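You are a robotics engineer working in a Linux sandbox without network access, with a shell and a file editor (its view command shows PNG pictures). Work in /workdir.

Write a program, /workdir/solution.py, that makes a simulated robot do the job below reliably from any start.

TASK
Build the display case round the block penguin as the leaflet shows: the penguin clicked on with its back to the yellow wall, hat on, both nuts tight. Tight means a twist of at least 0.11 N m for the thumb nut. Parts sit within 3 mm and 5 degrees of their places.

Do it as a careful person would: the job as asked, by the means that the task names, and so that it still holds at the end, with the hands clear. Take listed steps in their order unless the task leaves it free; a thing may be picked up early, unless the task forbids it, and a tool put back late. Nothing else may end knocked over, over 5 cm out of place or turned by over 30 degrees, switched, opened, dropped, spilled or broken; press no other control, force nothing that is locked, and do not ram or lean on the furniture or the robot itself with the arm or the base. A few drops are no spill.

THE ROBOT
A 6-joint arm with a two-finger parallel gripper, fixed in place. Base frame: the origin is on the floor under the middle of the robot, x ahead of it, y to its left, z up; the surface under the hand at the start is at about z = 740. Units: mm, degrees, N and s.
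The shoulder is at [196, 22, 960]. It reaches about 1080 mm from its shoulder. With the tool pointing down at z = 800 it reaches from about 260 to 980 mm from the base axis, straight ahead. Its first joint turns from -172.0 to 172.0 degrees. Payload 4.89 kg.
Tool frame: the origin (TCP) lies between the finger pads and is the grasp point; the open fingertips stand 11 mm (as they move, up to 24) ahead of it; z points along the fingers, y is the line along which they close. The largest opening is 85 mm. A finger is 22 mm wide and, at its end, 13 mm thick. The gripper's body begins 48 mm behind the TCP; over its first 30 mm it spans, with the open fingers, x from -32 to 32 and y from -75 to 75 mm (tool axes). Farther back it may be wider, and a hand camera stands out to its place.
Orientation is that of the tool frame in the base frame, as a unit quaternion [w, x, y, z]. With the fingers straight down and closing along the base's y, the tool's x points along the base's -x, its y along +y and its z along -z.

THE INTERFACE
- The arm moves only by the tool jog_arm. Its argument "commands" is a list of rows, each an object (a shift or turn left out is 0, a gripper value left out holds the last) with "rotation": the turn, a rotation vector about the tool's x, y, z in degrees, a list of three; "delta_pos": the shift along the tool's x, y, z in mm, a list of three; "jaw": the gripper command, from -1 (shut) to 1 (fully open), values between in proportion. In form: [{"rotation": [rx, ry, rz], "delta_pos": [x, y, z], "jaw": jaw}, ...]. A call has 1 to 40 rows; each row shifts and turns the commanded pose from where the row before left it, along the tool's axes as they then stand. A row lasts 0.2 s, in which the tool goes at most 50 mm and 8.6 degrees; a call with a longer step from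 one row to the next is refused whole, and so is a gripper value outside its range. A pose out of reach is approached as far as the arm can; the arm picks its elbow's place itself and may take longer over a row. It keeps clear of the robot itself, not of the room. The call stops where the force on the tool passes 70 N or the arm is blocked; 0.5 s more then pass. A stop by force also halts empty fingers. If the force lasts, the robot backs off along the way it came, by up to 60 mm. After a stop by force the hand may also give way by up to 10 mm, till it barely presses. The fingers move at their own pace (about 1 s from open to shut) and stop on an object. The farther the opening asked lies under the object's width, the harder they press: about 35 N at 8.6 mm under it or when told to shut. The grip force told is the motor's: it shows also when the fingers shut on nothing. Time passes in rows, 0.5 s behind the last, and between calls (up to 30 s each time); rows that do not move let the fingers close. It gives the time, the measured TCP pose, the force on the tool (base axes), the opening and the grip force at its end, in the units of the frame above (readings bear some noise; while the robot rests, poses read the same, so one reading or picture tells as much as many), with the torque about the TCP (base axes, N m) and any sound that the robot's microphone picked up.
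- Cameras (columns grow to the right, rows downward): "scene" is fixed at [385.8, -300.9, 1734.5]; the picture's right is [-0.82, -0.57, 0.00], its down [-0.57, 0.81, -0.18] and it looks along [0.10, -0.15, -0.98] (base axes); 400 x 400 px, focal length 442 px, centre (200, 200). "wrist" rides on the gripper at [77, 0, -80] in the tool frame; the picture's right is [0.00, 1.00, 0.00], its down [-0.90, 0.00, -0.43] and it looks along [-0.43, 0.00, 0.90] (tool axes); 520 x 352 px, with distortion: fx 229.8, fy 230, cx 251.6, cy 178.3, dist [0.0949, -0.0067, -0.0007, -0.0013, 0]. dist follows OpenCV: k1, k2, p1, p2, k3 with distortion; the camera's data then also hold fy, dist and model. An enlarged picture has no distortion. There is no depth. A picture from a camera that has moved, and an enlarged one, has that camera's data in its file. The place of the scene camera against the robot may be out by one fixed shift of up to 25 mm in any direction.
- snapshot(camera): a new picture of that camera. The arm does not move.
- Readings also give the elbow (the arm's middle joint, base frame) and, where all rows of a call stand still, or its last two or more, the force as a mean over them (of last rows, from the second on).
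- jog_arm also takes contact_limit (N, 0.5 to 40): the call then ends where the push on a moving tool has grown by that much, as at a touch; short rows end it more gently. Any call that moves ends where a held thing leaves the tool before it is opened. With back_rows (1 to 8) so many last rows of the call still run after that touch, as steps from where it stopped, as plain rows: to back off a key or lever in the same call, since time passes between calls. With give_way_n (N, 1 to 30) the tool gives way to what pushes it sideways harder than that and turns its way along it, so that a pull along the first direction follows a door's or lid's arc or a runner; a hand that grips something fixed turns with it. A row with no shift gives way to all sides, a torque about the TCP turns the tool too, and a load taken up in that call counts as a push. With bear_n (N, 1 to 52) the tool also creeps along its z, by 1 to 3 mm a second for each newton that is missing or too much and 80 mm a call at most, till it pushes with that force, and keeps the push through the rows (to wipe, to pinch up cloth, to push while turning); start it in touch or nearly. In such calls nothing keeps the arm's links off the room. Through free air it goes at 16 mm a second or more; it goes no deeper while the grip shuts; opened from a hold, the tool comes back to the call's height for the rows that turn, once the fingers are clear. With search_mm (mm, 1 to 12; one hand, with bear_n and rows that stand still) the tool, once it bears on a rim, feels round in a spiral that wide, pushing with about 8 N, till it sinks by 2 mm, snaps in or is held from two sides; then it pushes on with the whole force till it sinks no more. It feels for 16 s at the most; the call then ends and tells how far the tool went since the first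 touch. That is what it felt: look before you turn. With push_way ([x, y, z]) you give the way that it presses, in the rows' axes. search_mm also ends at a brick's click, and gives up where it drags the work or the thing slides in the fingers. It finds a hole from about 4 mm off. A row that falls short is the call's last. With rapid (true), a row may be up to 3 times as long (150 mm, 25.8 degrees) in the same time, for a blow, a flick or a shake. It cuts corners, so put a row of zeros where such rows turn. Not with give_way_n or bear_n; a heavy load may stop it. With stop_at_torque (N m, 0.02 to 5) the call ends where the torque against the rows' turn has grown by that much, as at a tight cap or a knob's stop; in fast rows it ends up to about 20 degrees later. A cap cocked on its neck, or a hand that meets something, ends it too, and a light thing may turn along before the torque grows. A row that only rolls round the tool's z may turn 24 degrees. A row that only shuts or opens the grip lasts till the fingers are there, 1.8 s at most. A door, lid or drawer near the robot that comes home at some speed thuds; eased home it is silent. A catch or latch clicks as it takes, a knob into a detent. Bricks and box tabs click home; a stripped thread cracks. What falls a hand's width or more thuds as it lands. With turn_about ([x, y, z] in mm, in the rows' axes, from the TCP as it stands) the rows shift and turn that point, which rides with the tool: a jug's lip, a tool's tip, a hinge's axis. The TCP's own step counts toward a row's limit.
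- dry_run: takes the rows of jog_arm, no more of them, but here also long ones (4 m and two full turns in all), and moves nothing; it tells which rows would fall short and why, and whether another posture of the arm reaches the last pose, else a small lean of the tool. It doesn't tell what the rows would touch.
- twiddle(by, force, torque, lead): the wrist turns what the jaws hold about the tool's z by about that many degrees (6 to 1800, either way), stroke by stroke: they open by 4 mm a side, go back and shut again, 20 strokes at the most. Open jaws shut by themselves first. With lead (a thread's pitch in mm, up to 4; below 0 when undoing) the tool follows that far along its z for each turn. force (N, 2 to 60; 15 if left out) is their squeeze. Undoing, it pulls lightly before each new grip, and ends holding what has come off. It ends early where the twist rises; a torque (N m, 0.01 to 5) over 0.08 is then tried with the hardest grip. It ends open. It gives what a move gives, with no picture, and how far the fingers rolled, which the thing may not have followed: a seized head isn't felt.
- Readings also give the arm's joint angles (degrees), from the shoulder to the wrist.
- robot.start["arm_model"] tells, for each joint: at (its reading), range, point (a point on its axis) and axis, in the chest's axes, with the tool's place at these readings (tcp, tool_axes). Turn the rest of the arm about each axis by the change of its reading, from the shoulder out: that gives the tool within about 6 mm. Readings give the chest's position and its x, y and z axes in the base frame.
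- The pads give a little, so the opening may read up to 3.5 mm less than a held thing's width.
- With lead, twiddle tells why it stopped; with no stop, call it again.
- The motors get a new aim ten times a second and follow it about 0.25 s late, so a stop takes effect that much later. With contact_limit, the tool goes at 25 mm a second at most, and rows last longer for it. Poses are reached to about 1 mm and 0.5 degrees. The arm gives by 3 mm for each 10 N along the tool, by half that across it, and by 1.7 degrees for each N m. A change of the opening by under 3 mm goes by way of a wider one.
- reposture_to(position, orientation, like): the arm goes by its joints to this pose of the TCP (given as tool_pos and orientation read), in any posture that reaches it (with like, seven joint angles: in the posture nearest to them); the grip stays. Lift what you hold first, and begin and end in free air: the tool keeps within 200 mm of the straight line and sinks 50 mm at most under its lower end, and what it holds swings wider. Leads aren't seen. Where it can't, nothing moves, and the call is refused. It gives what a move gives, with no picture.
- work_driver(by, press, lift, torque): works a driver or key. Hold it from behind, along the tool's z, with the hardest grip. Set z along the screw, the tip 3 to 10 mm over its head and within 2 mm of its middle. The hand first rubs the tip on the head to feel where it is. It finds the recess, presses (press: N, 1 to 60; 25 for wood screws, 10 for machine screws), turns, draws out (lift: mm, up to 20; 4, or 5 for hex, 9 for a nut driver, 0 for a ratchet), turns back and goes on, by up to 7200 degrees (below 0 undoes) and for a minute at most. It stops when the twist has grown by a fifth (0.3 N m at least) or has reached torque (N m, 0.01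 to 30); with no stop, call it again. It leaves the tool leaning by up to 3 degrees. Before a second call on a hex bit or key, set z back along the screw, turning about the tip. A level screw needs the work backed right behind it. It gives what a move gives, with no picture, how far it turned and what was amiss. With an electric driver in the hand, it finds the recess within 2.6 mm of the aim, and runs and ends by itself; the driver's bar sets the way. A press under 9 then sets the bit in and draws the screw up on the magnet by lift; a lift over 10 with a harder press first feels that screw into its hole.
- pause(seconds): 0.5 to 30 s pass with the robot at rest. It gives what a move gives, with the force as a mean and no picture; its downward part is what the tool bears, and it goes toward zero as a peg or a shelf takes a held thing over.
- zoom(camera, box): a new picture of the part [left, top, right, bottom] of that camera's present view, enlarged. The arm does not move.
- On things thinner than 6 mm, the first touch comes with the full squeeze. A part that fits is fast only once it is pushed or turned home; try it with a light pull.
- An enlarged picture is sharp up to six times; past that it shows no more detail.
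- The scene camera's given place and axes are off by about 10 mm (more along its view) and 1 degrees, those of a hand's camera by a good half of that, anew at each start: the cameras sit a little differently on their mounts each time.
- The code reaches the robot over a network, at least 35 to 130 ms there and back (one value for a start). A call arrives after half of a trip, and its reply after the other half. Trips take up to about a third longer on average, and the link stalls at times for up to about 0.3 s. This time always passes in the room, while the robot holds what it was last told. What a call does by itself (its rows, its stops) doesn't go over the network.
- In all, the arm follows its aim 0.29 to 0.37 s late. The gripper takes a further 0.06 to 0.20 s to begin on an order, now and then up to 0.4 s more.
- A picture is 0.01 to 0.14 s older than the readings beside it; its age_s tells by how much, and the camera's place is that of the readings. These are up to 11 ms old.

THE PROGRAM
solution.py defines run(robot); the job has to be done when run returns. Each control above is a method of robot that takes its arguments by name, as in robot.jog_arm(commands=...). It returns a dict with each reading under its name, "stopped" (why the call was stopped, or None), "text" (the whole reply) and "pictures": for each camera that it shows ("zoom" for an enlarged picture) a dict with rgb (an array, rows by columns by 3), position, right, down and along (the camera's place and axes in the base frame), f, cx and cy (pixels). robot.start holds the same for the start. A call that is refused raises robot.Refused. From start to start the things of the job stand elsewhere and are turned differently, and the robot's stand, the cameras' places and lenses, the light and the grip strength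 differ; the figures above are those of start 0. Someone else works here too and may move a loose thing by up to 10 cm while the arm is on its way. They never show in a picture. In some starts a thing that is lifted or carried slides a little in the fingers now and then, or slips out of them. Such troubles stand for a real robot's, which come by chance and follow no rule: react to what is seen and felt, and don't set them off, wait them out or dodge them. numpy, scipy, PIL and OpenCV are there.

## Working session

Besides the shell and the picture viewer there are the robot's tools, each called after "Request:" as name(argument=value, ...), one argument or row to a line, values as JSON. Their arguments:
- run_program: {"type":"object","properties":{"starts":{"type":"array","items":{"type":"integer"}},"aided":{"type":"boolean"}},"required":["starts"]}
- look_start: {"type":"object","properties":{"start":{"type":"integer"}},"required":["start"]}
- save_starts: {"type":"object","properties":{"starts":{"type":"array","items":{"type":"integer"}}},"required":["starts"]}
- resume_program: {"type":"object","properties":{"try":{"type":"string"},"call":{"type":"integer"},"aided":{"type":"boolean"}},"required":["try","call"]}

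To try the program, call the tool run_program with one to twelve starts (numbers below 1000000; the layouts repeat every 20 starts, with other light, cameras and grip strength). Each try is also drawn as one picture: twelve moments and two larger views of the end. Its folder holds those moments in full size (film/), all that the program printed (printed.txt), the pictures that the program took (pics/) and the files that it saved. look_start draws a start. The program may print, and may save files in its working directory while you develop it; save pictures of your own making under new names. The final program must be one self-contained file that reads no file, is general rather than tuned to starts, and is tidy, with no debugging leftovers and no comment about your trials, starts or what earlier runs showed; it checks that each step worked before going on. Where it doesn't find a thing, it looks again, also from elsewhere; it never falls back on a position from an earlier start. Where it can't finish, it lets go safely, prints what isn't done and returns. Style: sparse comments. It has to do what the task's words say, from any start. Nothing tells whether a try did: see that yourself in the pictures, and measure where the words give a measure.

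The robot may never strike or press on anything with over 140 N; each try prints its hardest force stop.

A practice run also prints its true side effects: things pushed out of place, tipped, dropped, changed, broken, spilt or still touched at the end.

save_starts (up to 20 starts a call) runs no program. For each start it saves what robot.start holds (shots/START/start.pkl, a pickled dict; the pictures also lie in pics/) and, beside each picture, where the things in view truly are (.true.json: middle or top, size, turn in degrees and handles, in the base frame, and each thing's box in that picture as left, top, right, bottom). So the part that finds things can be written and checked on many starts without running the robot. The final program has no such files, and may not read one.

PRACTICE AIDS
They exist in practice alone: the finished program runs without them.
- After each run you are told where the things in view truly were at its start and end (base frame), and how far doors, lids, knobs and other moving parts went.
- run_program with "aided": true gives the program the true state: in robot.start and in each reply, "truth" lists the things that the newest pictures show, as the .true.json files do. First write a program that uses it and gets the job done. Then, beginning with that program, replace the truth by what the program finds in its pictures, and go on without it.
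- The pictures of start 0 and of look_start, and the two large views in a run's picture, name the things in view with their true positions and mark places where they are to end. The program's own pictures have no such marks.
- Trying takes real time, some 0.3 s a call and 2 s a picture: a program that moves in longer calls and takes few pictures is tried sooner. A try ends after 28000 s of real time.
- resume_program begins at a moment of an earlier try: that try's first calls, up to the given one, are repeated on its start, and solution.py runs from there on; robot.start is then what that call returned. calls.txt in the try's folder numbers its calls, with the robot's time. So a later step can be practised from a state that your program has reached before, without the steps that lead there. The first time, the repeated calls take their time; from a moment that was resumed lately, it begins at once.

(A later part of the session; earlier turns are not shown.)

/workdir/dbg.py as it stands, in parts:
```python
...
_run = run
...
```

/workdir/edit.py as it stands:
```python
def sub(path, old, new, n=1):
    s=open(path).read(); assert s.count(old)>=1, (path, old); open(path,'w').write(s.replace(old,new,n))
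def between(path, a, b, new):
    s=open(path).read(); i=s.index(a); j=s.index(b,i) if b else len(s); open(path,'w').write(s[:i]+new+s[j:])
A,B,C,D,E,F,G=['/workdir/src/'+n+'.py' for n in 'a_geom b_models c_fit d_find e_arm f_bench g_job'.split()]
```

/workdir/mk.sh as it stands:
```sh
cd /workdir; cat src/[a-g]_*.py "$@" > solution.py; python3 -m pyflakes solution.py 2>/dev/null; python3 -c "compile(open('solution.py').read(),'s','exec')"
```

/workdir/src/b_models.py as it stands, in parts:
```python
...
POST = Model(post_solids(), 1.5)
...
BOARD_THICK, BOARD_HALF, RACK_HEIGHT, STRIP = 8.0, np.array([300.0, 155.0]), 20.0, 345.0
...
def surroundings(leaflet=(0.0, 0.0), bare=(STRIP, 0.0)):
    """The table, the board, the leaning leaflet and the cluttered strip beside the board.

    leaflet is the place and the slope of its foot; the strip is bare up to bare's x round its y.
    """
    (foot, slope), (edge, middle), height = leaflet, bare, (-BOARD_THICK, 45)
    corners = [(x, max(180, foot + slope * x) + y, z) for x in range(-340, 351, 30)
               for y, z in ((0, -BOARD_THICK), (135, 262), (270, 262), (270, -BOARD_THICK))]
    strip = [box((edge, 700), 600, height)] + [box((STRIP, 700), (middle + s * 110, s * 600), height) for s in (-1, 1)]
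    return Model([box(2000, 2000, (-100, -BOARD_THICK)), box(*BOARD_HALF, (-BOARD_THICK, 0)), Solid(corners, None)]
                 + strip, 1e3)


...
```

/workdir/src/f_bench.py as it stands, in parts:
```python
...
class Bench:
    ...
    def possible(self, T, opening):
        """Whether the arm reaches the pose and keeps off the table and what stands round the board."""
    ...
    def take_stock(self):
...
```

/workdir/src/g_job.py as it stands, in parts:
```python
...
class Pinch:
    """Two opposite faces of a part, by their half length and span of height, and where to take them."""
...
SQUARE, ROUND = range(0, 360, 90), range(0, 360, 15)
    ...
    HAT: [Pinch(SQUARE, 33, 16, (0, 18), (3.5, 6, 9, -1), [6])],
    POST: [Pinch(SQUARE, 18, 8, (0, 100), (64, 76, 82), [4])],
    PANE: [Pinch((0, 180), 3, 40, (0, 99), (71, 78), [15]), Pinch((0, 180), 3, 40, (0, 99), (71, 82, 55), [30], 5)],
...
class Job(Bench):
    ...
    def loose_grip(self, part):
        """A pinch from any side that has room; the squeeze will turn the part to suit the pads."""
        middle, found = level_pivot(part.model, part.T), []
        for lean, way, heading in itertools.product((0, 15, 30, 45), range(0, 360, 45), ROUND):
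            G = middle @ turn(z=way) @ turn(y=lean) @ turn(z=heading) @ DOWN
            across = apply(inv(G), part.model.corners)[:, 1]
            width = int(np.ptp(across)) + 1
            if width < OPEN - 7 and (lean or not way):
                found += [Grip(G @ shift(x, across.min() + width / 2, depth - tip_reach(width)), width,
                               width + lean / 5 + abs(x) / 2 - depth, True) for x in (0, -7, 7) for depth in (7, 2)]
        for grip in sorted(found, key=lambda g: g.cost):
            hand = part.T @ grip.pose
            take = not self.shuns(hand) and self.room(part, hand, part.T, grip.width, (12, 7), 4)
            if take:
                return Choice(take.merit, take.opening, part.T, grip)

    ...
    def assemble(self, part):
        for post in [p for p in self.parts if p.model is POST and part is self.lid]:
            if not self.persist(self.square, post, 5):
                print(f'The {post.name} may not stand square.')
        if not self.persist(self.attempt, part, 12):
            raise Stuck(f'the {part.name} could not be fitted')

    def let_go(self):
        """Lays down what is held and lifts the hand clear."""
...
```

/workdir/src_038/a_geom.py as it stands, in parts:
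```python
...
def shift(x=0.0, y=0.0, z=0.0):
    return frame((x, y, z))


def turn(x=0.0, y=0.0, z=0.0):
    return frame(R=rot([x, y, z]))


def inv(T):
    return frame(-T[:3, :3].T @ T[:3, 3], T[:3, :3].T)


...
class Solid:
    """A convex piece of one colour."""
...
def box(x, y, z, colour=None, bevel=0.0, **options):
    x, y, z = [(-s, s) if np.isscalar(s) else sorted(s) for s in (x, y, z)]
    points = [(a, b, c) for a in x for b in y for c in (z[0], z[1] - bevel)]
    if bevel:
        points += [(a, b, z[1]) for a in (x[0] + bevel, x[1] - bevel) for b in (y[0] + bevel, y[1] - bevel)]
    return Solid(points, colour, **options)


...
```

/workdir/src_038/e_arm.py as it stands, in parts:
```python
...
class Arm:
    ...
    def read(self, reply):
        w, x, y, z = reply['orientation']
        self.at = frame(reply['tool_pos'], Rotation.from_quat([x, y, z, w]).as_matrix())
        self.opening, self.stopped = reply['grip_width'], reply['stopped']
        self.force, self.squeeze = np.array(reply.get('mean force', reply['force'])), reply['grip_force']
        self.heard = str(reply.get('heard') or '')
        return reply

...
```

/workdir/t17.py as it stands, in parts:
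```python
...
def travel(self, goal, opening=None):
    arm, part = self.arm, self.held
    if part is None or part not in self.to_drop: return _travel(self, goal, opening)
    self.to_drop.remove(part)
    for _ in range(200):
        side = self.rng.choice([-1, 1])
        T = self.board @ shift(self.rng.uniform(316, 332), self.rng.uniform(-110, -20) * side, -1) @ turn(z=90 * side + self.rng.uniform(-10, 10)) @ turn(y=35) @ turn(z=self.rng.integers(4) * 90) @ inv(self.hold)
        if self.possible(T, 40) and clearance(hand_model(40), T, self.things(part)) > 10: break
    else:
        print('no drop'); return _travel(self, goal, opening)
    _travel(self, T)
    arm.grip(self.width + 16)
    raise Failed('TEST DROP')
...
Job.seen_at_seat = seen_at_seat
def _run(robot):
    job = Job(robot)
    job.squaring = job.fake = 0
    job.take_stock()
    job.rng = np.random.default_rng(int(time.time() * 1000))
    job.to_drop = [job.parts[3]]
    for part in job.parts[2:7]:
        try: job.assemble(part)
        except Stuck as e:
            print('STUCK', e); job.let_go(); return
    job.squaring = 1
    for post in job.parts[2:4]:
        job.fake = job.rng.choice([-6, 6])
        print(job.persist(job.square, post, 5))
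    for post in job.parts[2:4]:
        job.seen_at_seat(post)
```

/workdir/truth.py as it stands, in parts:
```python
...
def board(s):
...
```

```bash
cd /workdir && export OMP_NUM_THREADS=1 && python3 - <<'EOF'
from edit import *
sub(G,"    POST: [Pinch(SQUARE, 18, 8, (0, 100), (64, 76, 82), [4])],","    POST: [Pinch(SQUARE, 18, 8, (0, 100), (64, 76, 82), [4]), Pinch(SQUARE, 18, 8, (0, 100), (64, 44), [8.5], 8)],")
sub(G,"""                               width + lean / 5 + abs(x) / 2 - depth, True) for x in (0, -7, 7) for depth in (7, 2)]
""","""                               width + lean / 5 + abs(x) / 2 - depth, True)
                          for x in (0, -7, 7) for depth in (7, 2, -2.5) if depth > -part.model.half.min() / 3]
""")
EOF
sh mk.sh; (python3 e44.py 'left post' > o1.txt &  python3 e44.py penguin 'left pane' > o2.txt; wait); cat o1.txt o2.txt
```

```text
left post side glXXXggXX-gX 11s
left post front gggggggggggg 13s
left post back XXXXXXXXXXXX 26s
left post far gggggggggggg 28s
penguin side ggggggggglgg 3s
penguin front gggggggggggg 5s
penguin back ggg-g-g-gggg 7s
penguin far gggggggggggg 8s
left pane side ------------ 0s
left pane front XgggXgXggggg 3s
left pane back ------------ 3s
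left pane far ggXgXgXgggXg 5s
```

```bash
cd /workdir && export OMP_NUM_THREADS=1 && python3 - <<'EOF'
from edit import *
sub(B,"(foot, slope), (edge, middle), height = leaflet, bare, (-BOARD_THICK, 45)","(foot, slope), (edge, middle) = leaflet, bare")
sub(B,"""    strip = [box((edge, 700), 600, height)] + [box((STRIP, 700), (middle + s * 110, s * 600), height) for s in (-1, 1)]
""","""    strip = [Solid([(edge + x, y, z) for x, z in ((4, -BOARD_THICK), (4, 30), (40, 45), (300, 45), (300, -BOARD_THICK))
                    for y in (-600, 600)], None)]
    strip += [box((STRIP, 700), (middle + s * 110, s * 600), (-BOARD_THICK, 45)) for s in (-1, 1)]
""")
sub(G,"for x in (0, -7, 7) for depth in (7, 2, -2.5) if depth > -part.model.half.min() / 3]","for x in (0, -7, 7) for depth in (7, 2, -2.5, -6) if depth > 2.5 - part.model.half.min()]")
EOF
sh mk.sh; (python3 e44.py 'left post' > o1.txt &  python3 e44.py 'left nut' 'left pane' > o2.txt; wait); cat o1.txt o2.txt
```

```text
left post side ggggggggg-gg 4s
left post front gggggggggggg 6s
left post back lXXllllllXll 18s
left post far gggggggggggg 19s
left nut side lglggggggggg 10s
left nut front ggglllglllgg 21s
left nut back gglgggggglgg 25s
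left nut far gggggggggggg 27s
left pane side ------------ 0s
left pane front XgggggggXXgX 2s
left pane back ------------ 2s
left pane far XgggXgXggggg 3s
```

```bash
cd /workdir && python3 - <<'EOF'
s=open('t17.py').read()
s=s.replace("""        if self.possible(T, 40) and""","""        if self.back:
            T = self.board @ shift(self.rng.uniform(-150, 150), self.rng.uniform(168, 176), -1) @ turn(z=90 + 90 * side + self.rng.uniform(-6, 6)) @ turn(y=35) @ turn(z=self.rng.integers(4) * 90) @ inv(self.hold)
        if self.possible(T, 40) and""")
s=s[:s.index('_seen =')]+'''def _run(robot):
    job = Job(robot)
    job.take_stock()
    job.back = job.board[0, 3] > 520
    job.rng = np.random.default_rng(int(time.time() * 1000))
    job.to_drop = [job.parts[2]]
    try: job.assemble(job.parts[2]); print('placed')
    except Stuck as e:
        print('STUCK', e); job.let_go(); return
'''
open('t18.py','w').write(s)
EOF
sh mk.sh dbg.py t18.py
```

```text
(no output)
```

Request:
run_program(
  starts=[80,76,75,74,77,71],
  aided=true,
)

```text
start 80: the program ran to its end; ended at 306 s after 124 calls; force stops 0; side effects: none; picture: runs/044_start80/film.png
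truly, at the start (base frame, mm): case plinth middle [463.0, -407.0, 815.0], turned 133.0 degrees; corner post middle [296.0, -499.0, 798.0], turned -135.0 degrees; corner post middle [246.0, -548.0, 798.0], turned -135.0 degrees; acrylic pane middle [567.0, -218.0, 797.0], turned -135.0 degrees; acrylic pane middle [606.0, -257.0, 797.0], turned -135.0 degrees; acrylic pane middle [644.0, -296.0, 797.0], turned -135.0 degrees; case lid middle [361.0, -682.0, 761.0], turned -147.0 degrees; block penguin middle [386.0, -505.0, 786.0], turned -123.0 degrees; red bobble hat middle [589.0, -480.0, 760.0], turned 12.0 degrees; thumb nut middle [370.0, -326.0, 747.0], turned 141.0 degrees; thumb nut middle [337.0, -440.0, 755.0], turned -36.0 degrees; folded yellow t-shirt middle [117.0, -760.0, 771.0], turned -134.0 degrees; folded yellow t-shirt middle [127.0, -764.0, 750.0], turned -136.0 degrees
truly, at the end (base frame, mm): case plinth middle [463.0, -407.0, 815.0], turned 133.0 degrees; corner post middle [222.0, -711.0, 749.0], turned 159.0 degrees; corner post middle [529.0, -409.0, 818.0], turned -47.0 degrees; acrylic pane middle [567.0, -218.0, 797.0], turned -135.0 degrees; acrylic pane middle [606.0, -257.0, 797.0], turned -135.0 degrees; acrylic pane middle [644.0, -296.0, 797.0], turned -135.0 degrees; case lid middle [361.0, -682.0, 761.0], turned -147.0 degrees; block penguin middle [386.0, -505.0, 786.0], turned -123.0 degrees; red bobble hat middle [589.0, -480.0, 760.0], turned 12.0 degrees; thumb nut middle [370.0, -326.0, 747.0], turned 141.0 degrees; thumb nut middle [337.0, -440.0, 755.0], turned -36.0 degrees; case work board middle [501.0, -436.0, 754.0], turned -135.0 degrees; case leaflet middle [748.0, -634.0, 873.0], turned -136.0 degrees
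left post: TEST DROP
bare [405.  -2.] part [393.  -2.   1.]
left post: the left post cannot be grasped
bare [ 380. -100.] part [ 261. -100.   50.]
placed
cpu 101 wall 390 pics 36

start 76: the program ran to its end; ended at 301 s after 126 calls; force stops 0; side effects: none; picture: runs/044_start76/film.png
truly, at the start (base frame, mm): case plinth middle [556.0, -363.0, 815.0], turned 128.0 degrees; corner post middle [306.0, -395.0, 798.0], turned -137.0 degrees; corner post middle [254.0, -442.0, 798.0], turned -137.0 degrees; acrylic pane middle [587.0, -124.0, 797.0], turned -137.0 degrees; acrylic pane middle [624.0, -164.0, 797.0], turned -137.0 degrees; acrylic pane middle [661.0, -205.0, 797.0], turned -137.0 degrees; case lid middle [367.0, -507.0, 761.0], turned 118.0 degrees; block penguin middle [340.0, -362.0, 786.0], turned -54.0 degrees; red bobble hat middle [355.0, -256.0, 757.0], turned -126.0 degrees; thumb nut middle [421.0, -290.0, 755.0], turned -62.0 degrees; thumb nut middle [480.0, -248.0, 755.0], turned -170.0 degrees; case work board middle [513.0, -339.0, 754.0], turned -137.0 degrees
truly, at the end (base frame, mm): case plinth middle [556.0, -363.0, 815.0], turned 128.0 degrees; corner post middle [239.0, -581.0, 749.0], turned -140.0 degrees; corner post middle [621.0, -371.0, 818.0], turned -52.0 degrees; acrylic pane middle [587.0, -124.0, 797.0], turned -137.0 degrees; acrylic pane middle [624.0, -164.0, 797.0], turned -137.0 degrees; acrylic pane middle [661.0, -205.0, 797.0], turned -137.0 degrees; case lid middle [367.0, -507.0, 761.0], turned 118.0 degrees; block penguin middle [340.0, -362.0, 786.0], turned -54.0 degrees; red bobble hat middle [355.0, -256.0, 757.0], turned -126.0 degrees; thumb nut middle [421.0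, -290.0, 755.0], turned -62.0 degrees; thumb nut middle [480.0, -248.0, 755.0], turned -170.0 degrees; case work board middle [513.0, -339.0, 754.0], turned -137.0 degrees; case leaflet middle [631.0, -628.0, 873.0], turned -135.0 degrees
left post: TEST DROP
bare [375.  -8.] part [366.  -8.   2.]
left post: the left post cannot be grasped
bare [ 350. -100.] part [ 260. -100.   50.]
placed
cpu 99 wall 371 pics 37

start 75: the program ran to its end; ended at 318 s after 136 calls; force stops 0; side effects: none; picture: runs/044_start75/film.png
truly, at the start (base frame, mm): case plinth middle [420.0, -262.0, 815.0], turned -136.0 degrees; corner post middle [253.0, -362.0, 798.0], turned -136.0 degrees; corner post middle [203.0, -411.0, 798.0], turned -136.0 degrees; acrylic pane middle [525.0, -84.0, 797.0], turned -136.0 degrees; acrylic pane middle [564.0, -123.0, 797.0], turned -136.0 degrees; acrylic pane middle [602.0, -162.0, 797.0], turned -136.0 degrees; case lid middle [336.0, -531.0, 761.0], turned 49.0 degrees; block penguin middle [277.0, -313.0, 786.0], turned 141.0 degrees; red bobble hat middle [661.0, -332.0, 758.0], turned -54.0 degrees; thumb nut middle [626.0, -276.0, 755.0], turned -24.0 degrees; thumb nut middle [500.0, -157.0, 755.0], turned -45.0 degrees; case work board middle [458.0, -301.0, 754.0], turned -136.0 degrees; case leaflet middle [693.0, -539.0, 873.0], turned -126.0 degrees
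truly, at the end (base frame, mm): case plinth middle [420.0, -262.0, 815.0], turned -136.0 degrees; corner post middle [421.0, -196.0, 818.0], turned 44.0 degrees; corner post middle [203.0, -411.0, 798.0], turned -136.0 degrees; acrylic pane middle [526.0, -84.0, 797.0], turned -136.0 degrees; acrylic pane middle [564.0, -123.0, 797.0], turned -136.0 degrees; acrylic pane middle [602.0, -162.0, 797.0], turned -136.0 degrees; case lid middle [336.0, -531.0, 761.0], turned 49.0 degrees; block penguin middle [277.0, -313.0, 786.0], turned 141.0 degrees; red bobble hat middle [662.0, -332.0, 757.0], turned -53.0 degrees; thumb nut middle [626.0, -276.0, 755.0], turned -24.0 degrees; thumb nut middle [500.0, -157.0, 755.0], turned -45.0 degrees; case work board middle [458.0, -301.0, 754.0], turned -136.0 degrees
left post: TEST DROP
bare [365. -16.] part [324. -16.   1.]
placed
cpu 73 wall 351 pics 38

start 74: the program ran to its end; ended at 175 s after 70 calls; force stops 0; side effects: none; picture: runs/044_start74/film.png
truly, at the start (base frame, mm): case plinth middle [474.0, -525.0, 815.0], turned 149.0 degrees; corner post middle [244.0, -470.0, 798.0], turned -135.0 degrees; corner post middle [194.0, -520.0, 798.0], turned -135.0 degrees; acrylic pane middle [514.0, -188.0, 797.0], turned -135.0 degrees; acrylic pane middle [553.0, -227.0, 797.0], turned -135.0 degrees; acrylic pane middle [591.0, -266.0, 797.0], turned -135.0 degrees; case lid middle [310.0, -657.0, 761.0], turned 155.0 degrees; block penguin middle [352.0, -308.0, 786.0], turned 144.0 degrees; red bobble hat middle [537.0, -354.0, 760.0], turned 131.0 degrees; thumb nut middle [294.0, -365.0, 755.0], turned 38.0 degrees; thumb nut middle [671.0, -378.0, 755.0], turned 62.0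 degrees; black two-by-four brick middle [848.0, 42.0, 746.0], turned -133.0 degrees; black two-by-four brick middle [803.0, 133.0, 746.0], turned -135.0 degrees; black two-by-four brick middle [840.0, 99.0, 746.0], turned 43.0 degrees; black two-by-four brick middle [899.0, 85.0, 746.0], turned 41.0 degrees
truly, at the end (base frame, mm): case plinth middle [474.0, -525.0, 815.0], turned 149.0 degrees; corner post middle [538.0, -510.0, 818.0], turned -31.0 degrees; corner post middle [194.0, -520.0, 798.0], turned -135.0 degrees; acrylic pane middle [553.0, -227.0, 797.0], turned -135.0 degrees; acrylic pane middle [591.0, -266.0, 797.0], turned -135.0 degrees; case lid middle [310.0, -657.0, 761.0], turned 155.0 degrees; block penguin middle [352.0, -308.0, 786.0], turned 144.0 degrees; red bobble hat middle [537.0, -354.0, 760.0], turned 131.0 degrees; thumb nut middle [294.0, -365.0, 755.0], turned 38.0 degrees; case leaflet middle [702.0, -605.0, 873.0], turned -129.0 degrees; case work board middle [449.0, -407.0, 754.0], turned -135.0 degrees
left post: stopped in row 3: the force on the tool changed by as much as was asked; the commanded pose now lies on the row's line, as far along as the tool got
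placed
cpu 47 wall 226 pics 19

start 77: the program ran to its end; ended at 307 s after 130 calls; force stops 0; side effects: none; picture: runs/044_start77/film.png
truly, at the start (base frame, mm): case plinth middle [531.0, -340.0, 815.0], turned -113.0 degrees; corner post middle [325.0, -408.0, 798.0], turned -133.0 degrees; corner post middle [277.0, -459.0, 798.0], turned -133.0 degrees; acrylic pane middle [585.0, -117.0, 797.0], turned -133.0 degrees; acrylic pane middle [625.0, -154.0, 797.0], turned -133.0 degrees; acrylic pane middle [665.0, -192.0, 797.0], turned -133.0 degrees; case lid middle [473.0, -518.0, 761.0], turned 156.0 degrees; block penguin middle [607.0, -433.0, 786.0], turned 46.0 degrees; red bobble hat middle [489.0, -141.0, 758.0], turned 23.0 degrees; thumb nut middle [376.0, -366.0, 755.0], turned -44.0 degrees; thumb nut middle [605.0, -45.0, 755.0], turned -129.0 degrees
truly, at the end (base frame, mm): case plinth middle [531.0, -340.0, 815.0], turned -113.0 degrees; corner post middle [609.0, -511.0, 749.0], turned -38.0 degrees; corner post middle [507.0, -280.0, 818.0], turned -23.0 degrees; acrylic pane middle [585.0, -117.0, 797.0], turned -133.0 degrees; acrylic pane middle [625.0, -154.0, 797.0], turned -133.0 degrees; acrylic pane middle [665.0, -192.0, 797.0], turned -133.0 degrees; case lid middle [472.0, -518.0, 761.0], turned 156.0 degrees; block penguin middle [607.0, -433.0, 786.0], turned 46.0 degrees; red bobble hat middle [489.0, -141.0, 758.0], turned 23.0 degrees; thumb nut middle [376.0, -366.0, 755.0], turned -44.0 degrees; thumb nut middle [605.0, -45.0, 755.0], turned -129.0 degrees; case work board middle [528.0, -337.0, 754.0], turned -133.0 degrees; case leaflet middle [734.0, -560.0, 873.0], turned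 -137.0 degrees
left post: TEST DROP
left post: the left post cannot be grasped
bare [ 390. -100.] part [ 260. -100.   50.]
placed
cpu 90 wall 356 pics 38

start 71: the program ran to its end; ended at 339 s after 136 calls; force stops 0; side effects: none; picture: runs/044_start71/film.png
truly, at the start (base frame, mm): case plinth middle [642.0, -348.0, 815.0], turned 130.0 degrees; corner post middle [395.0, -384.0, 798.0], turned -136.0 degrees; corner post middle [345.0, -432.0, 798.0], turned -136.0 degrees; acrylic pane middle [671.0, -108.0, 797.0], turned -136.0 degrees; acrylic pane middle [709.0, -148.0, 797.0], turned -136.0 degrees; acrylic pane middle [747.0, -187.0, 797.0], turned -136.0 degrees; case lid middle [410.0, -513.0, 761.0], turned 5.0 degrees; block penguin middle [469.0, -329.0, 786.0], turned -38.0 degrees; red bobble hat middle [567.0, -482.0, 760.0], turned 122.0 degrees; thumb nut middle [516.0, -206.0, 755.0], turned 133.0 degrees; thumb nut middle [649.0, -84.0, 755.0], turned -125.0 degrees; case work board middle [602.0, -325.0, 754.0], turned -136.0 degrees
truly, at the end (base frame, mm): case plinth middle [642.0, -348.0, 815.0], turned 130.0 degrees; corner post middle [818.0, -360.0, 749.0], turned -47.0 degrees; corner post middle [707.0, -353.0, 818.0], turned -50.0 degrees; acrylic pane middle [671.0, -108.0, 797.0], turned -136.0 degrees; acrylic pane middle [709.0, -148.0, 797.0], turned -136.0 degrees; acrylic pane middle [747.0, -187.0, 797.0], turned -136.0 degrees; case lid middle [410.0, -513.0, 761.0], turned 5.0 degrees; block penguin middle [469.0, -329.0, 786.0], turned -38.0 degrees; red bobble hat middle [567.0, -482.0, 760.0], turned 122.0 degrees; thumb nut middle [516.0, -206.0, 755.0], turned 133.0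 degrees; thumb nut middle [649.0, -84.0, 755.0], turned -125.0 degrees; case work board middle [602.0, -325.0, 754.0], turned -136.0 degrees; case leaflet middle [830.0, -553.0, 873.0], turned -125.0 degrees
left post: TEST DROP
left post: the left post cannot be grasped
bare [ 400. -100.] part [ 260. -100.   50.]
placed
cpu 110 wall 418 pics 40
```

```bash
cd /workdir && ls && wc -l src/*.py && cat mk.sh && cat s2.sh && cat sl.sh
```

```text
base.py
dbg.py
dev.py
e1.py
e10.py
e11.py
e12.py
e13.py
e14.py
e2.py
e20.py
e21.py
e22.py
e23.py
e24.py
e25.py
e26.py
e27.py
e28.py
e29.py
e3.py
e30.py
e31.py
e32.py
e33.py
e34.py
e35.py
e36.py
e37.py
e38.py
e39.py
e4.py
e40.py
e41.py
e42.py
e43.py
e44.py
e5.py
e6.py
e7.py
e8.py
e8a.txt
e9.py
ed.py
ed_post.txt
edit.py
eh.py
es.py
final_038.py
g1.py
g2.py
g3.py
g4.py
log.txt
m.py
mk.sh
mont.py
mount0.pkl
o1.txt
o2.txt
pics
runs
s2.sh
sh.py
shots
sl.sh
sm.py
solution.py
src
src_019
src_023
src_026
src_028
src_038
src_old
start0
t1.py
t10.py
t11.py
t12.py
t13.py
t14.py
t15.py
t16.py
t17.py
t18.py
t2.py
t3.py
t4.py
t5.py
t6.py
t7.py
t8.py
t9.py
t_boards.py
t_common.py
t_j.py
t_setup.py
tab.py
truth.py
v
  161 src/a_geom.py
  119 src/b_models.py
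  187 src/c_fit.py
  192 src/d_find.py
  159 src/e_arm.py
  442 src/f_bench.py
  567 src/g_job.py
 1827 total
cd /workdir; cat src/[a-g]_*.py "$@" > solution.py; python3 -m pyflakes solution.py 2>/dev/null; python3 -c "compile(open('solution.py').read(),'s','exec')"
python3 sm.py $1 | sed -e 's/ [mPhI][6-9][0-9]\b//g; s/ [mPhI]100//g; s/!f[0-9]*([^)]*)/!/g; s/!\+/!/g; s/\[[0-9]*\]\( \|$\|!\)/\1/g' | cut -c1-${2:-420}
# short log
grep -v -e search -e shares -e 'fit PLINTH' -e 'fit BOARD' -e '> plan' -e '> release' runs/$1/log.txt | sed -e "s/np.float64//; s/{'contact_limit': \([0-9]*\)}/cl\1/; s/jog_arm //; s/ M \[[^]]*\]//; s/  */ /g" | cut -c1-${2:-190}
```

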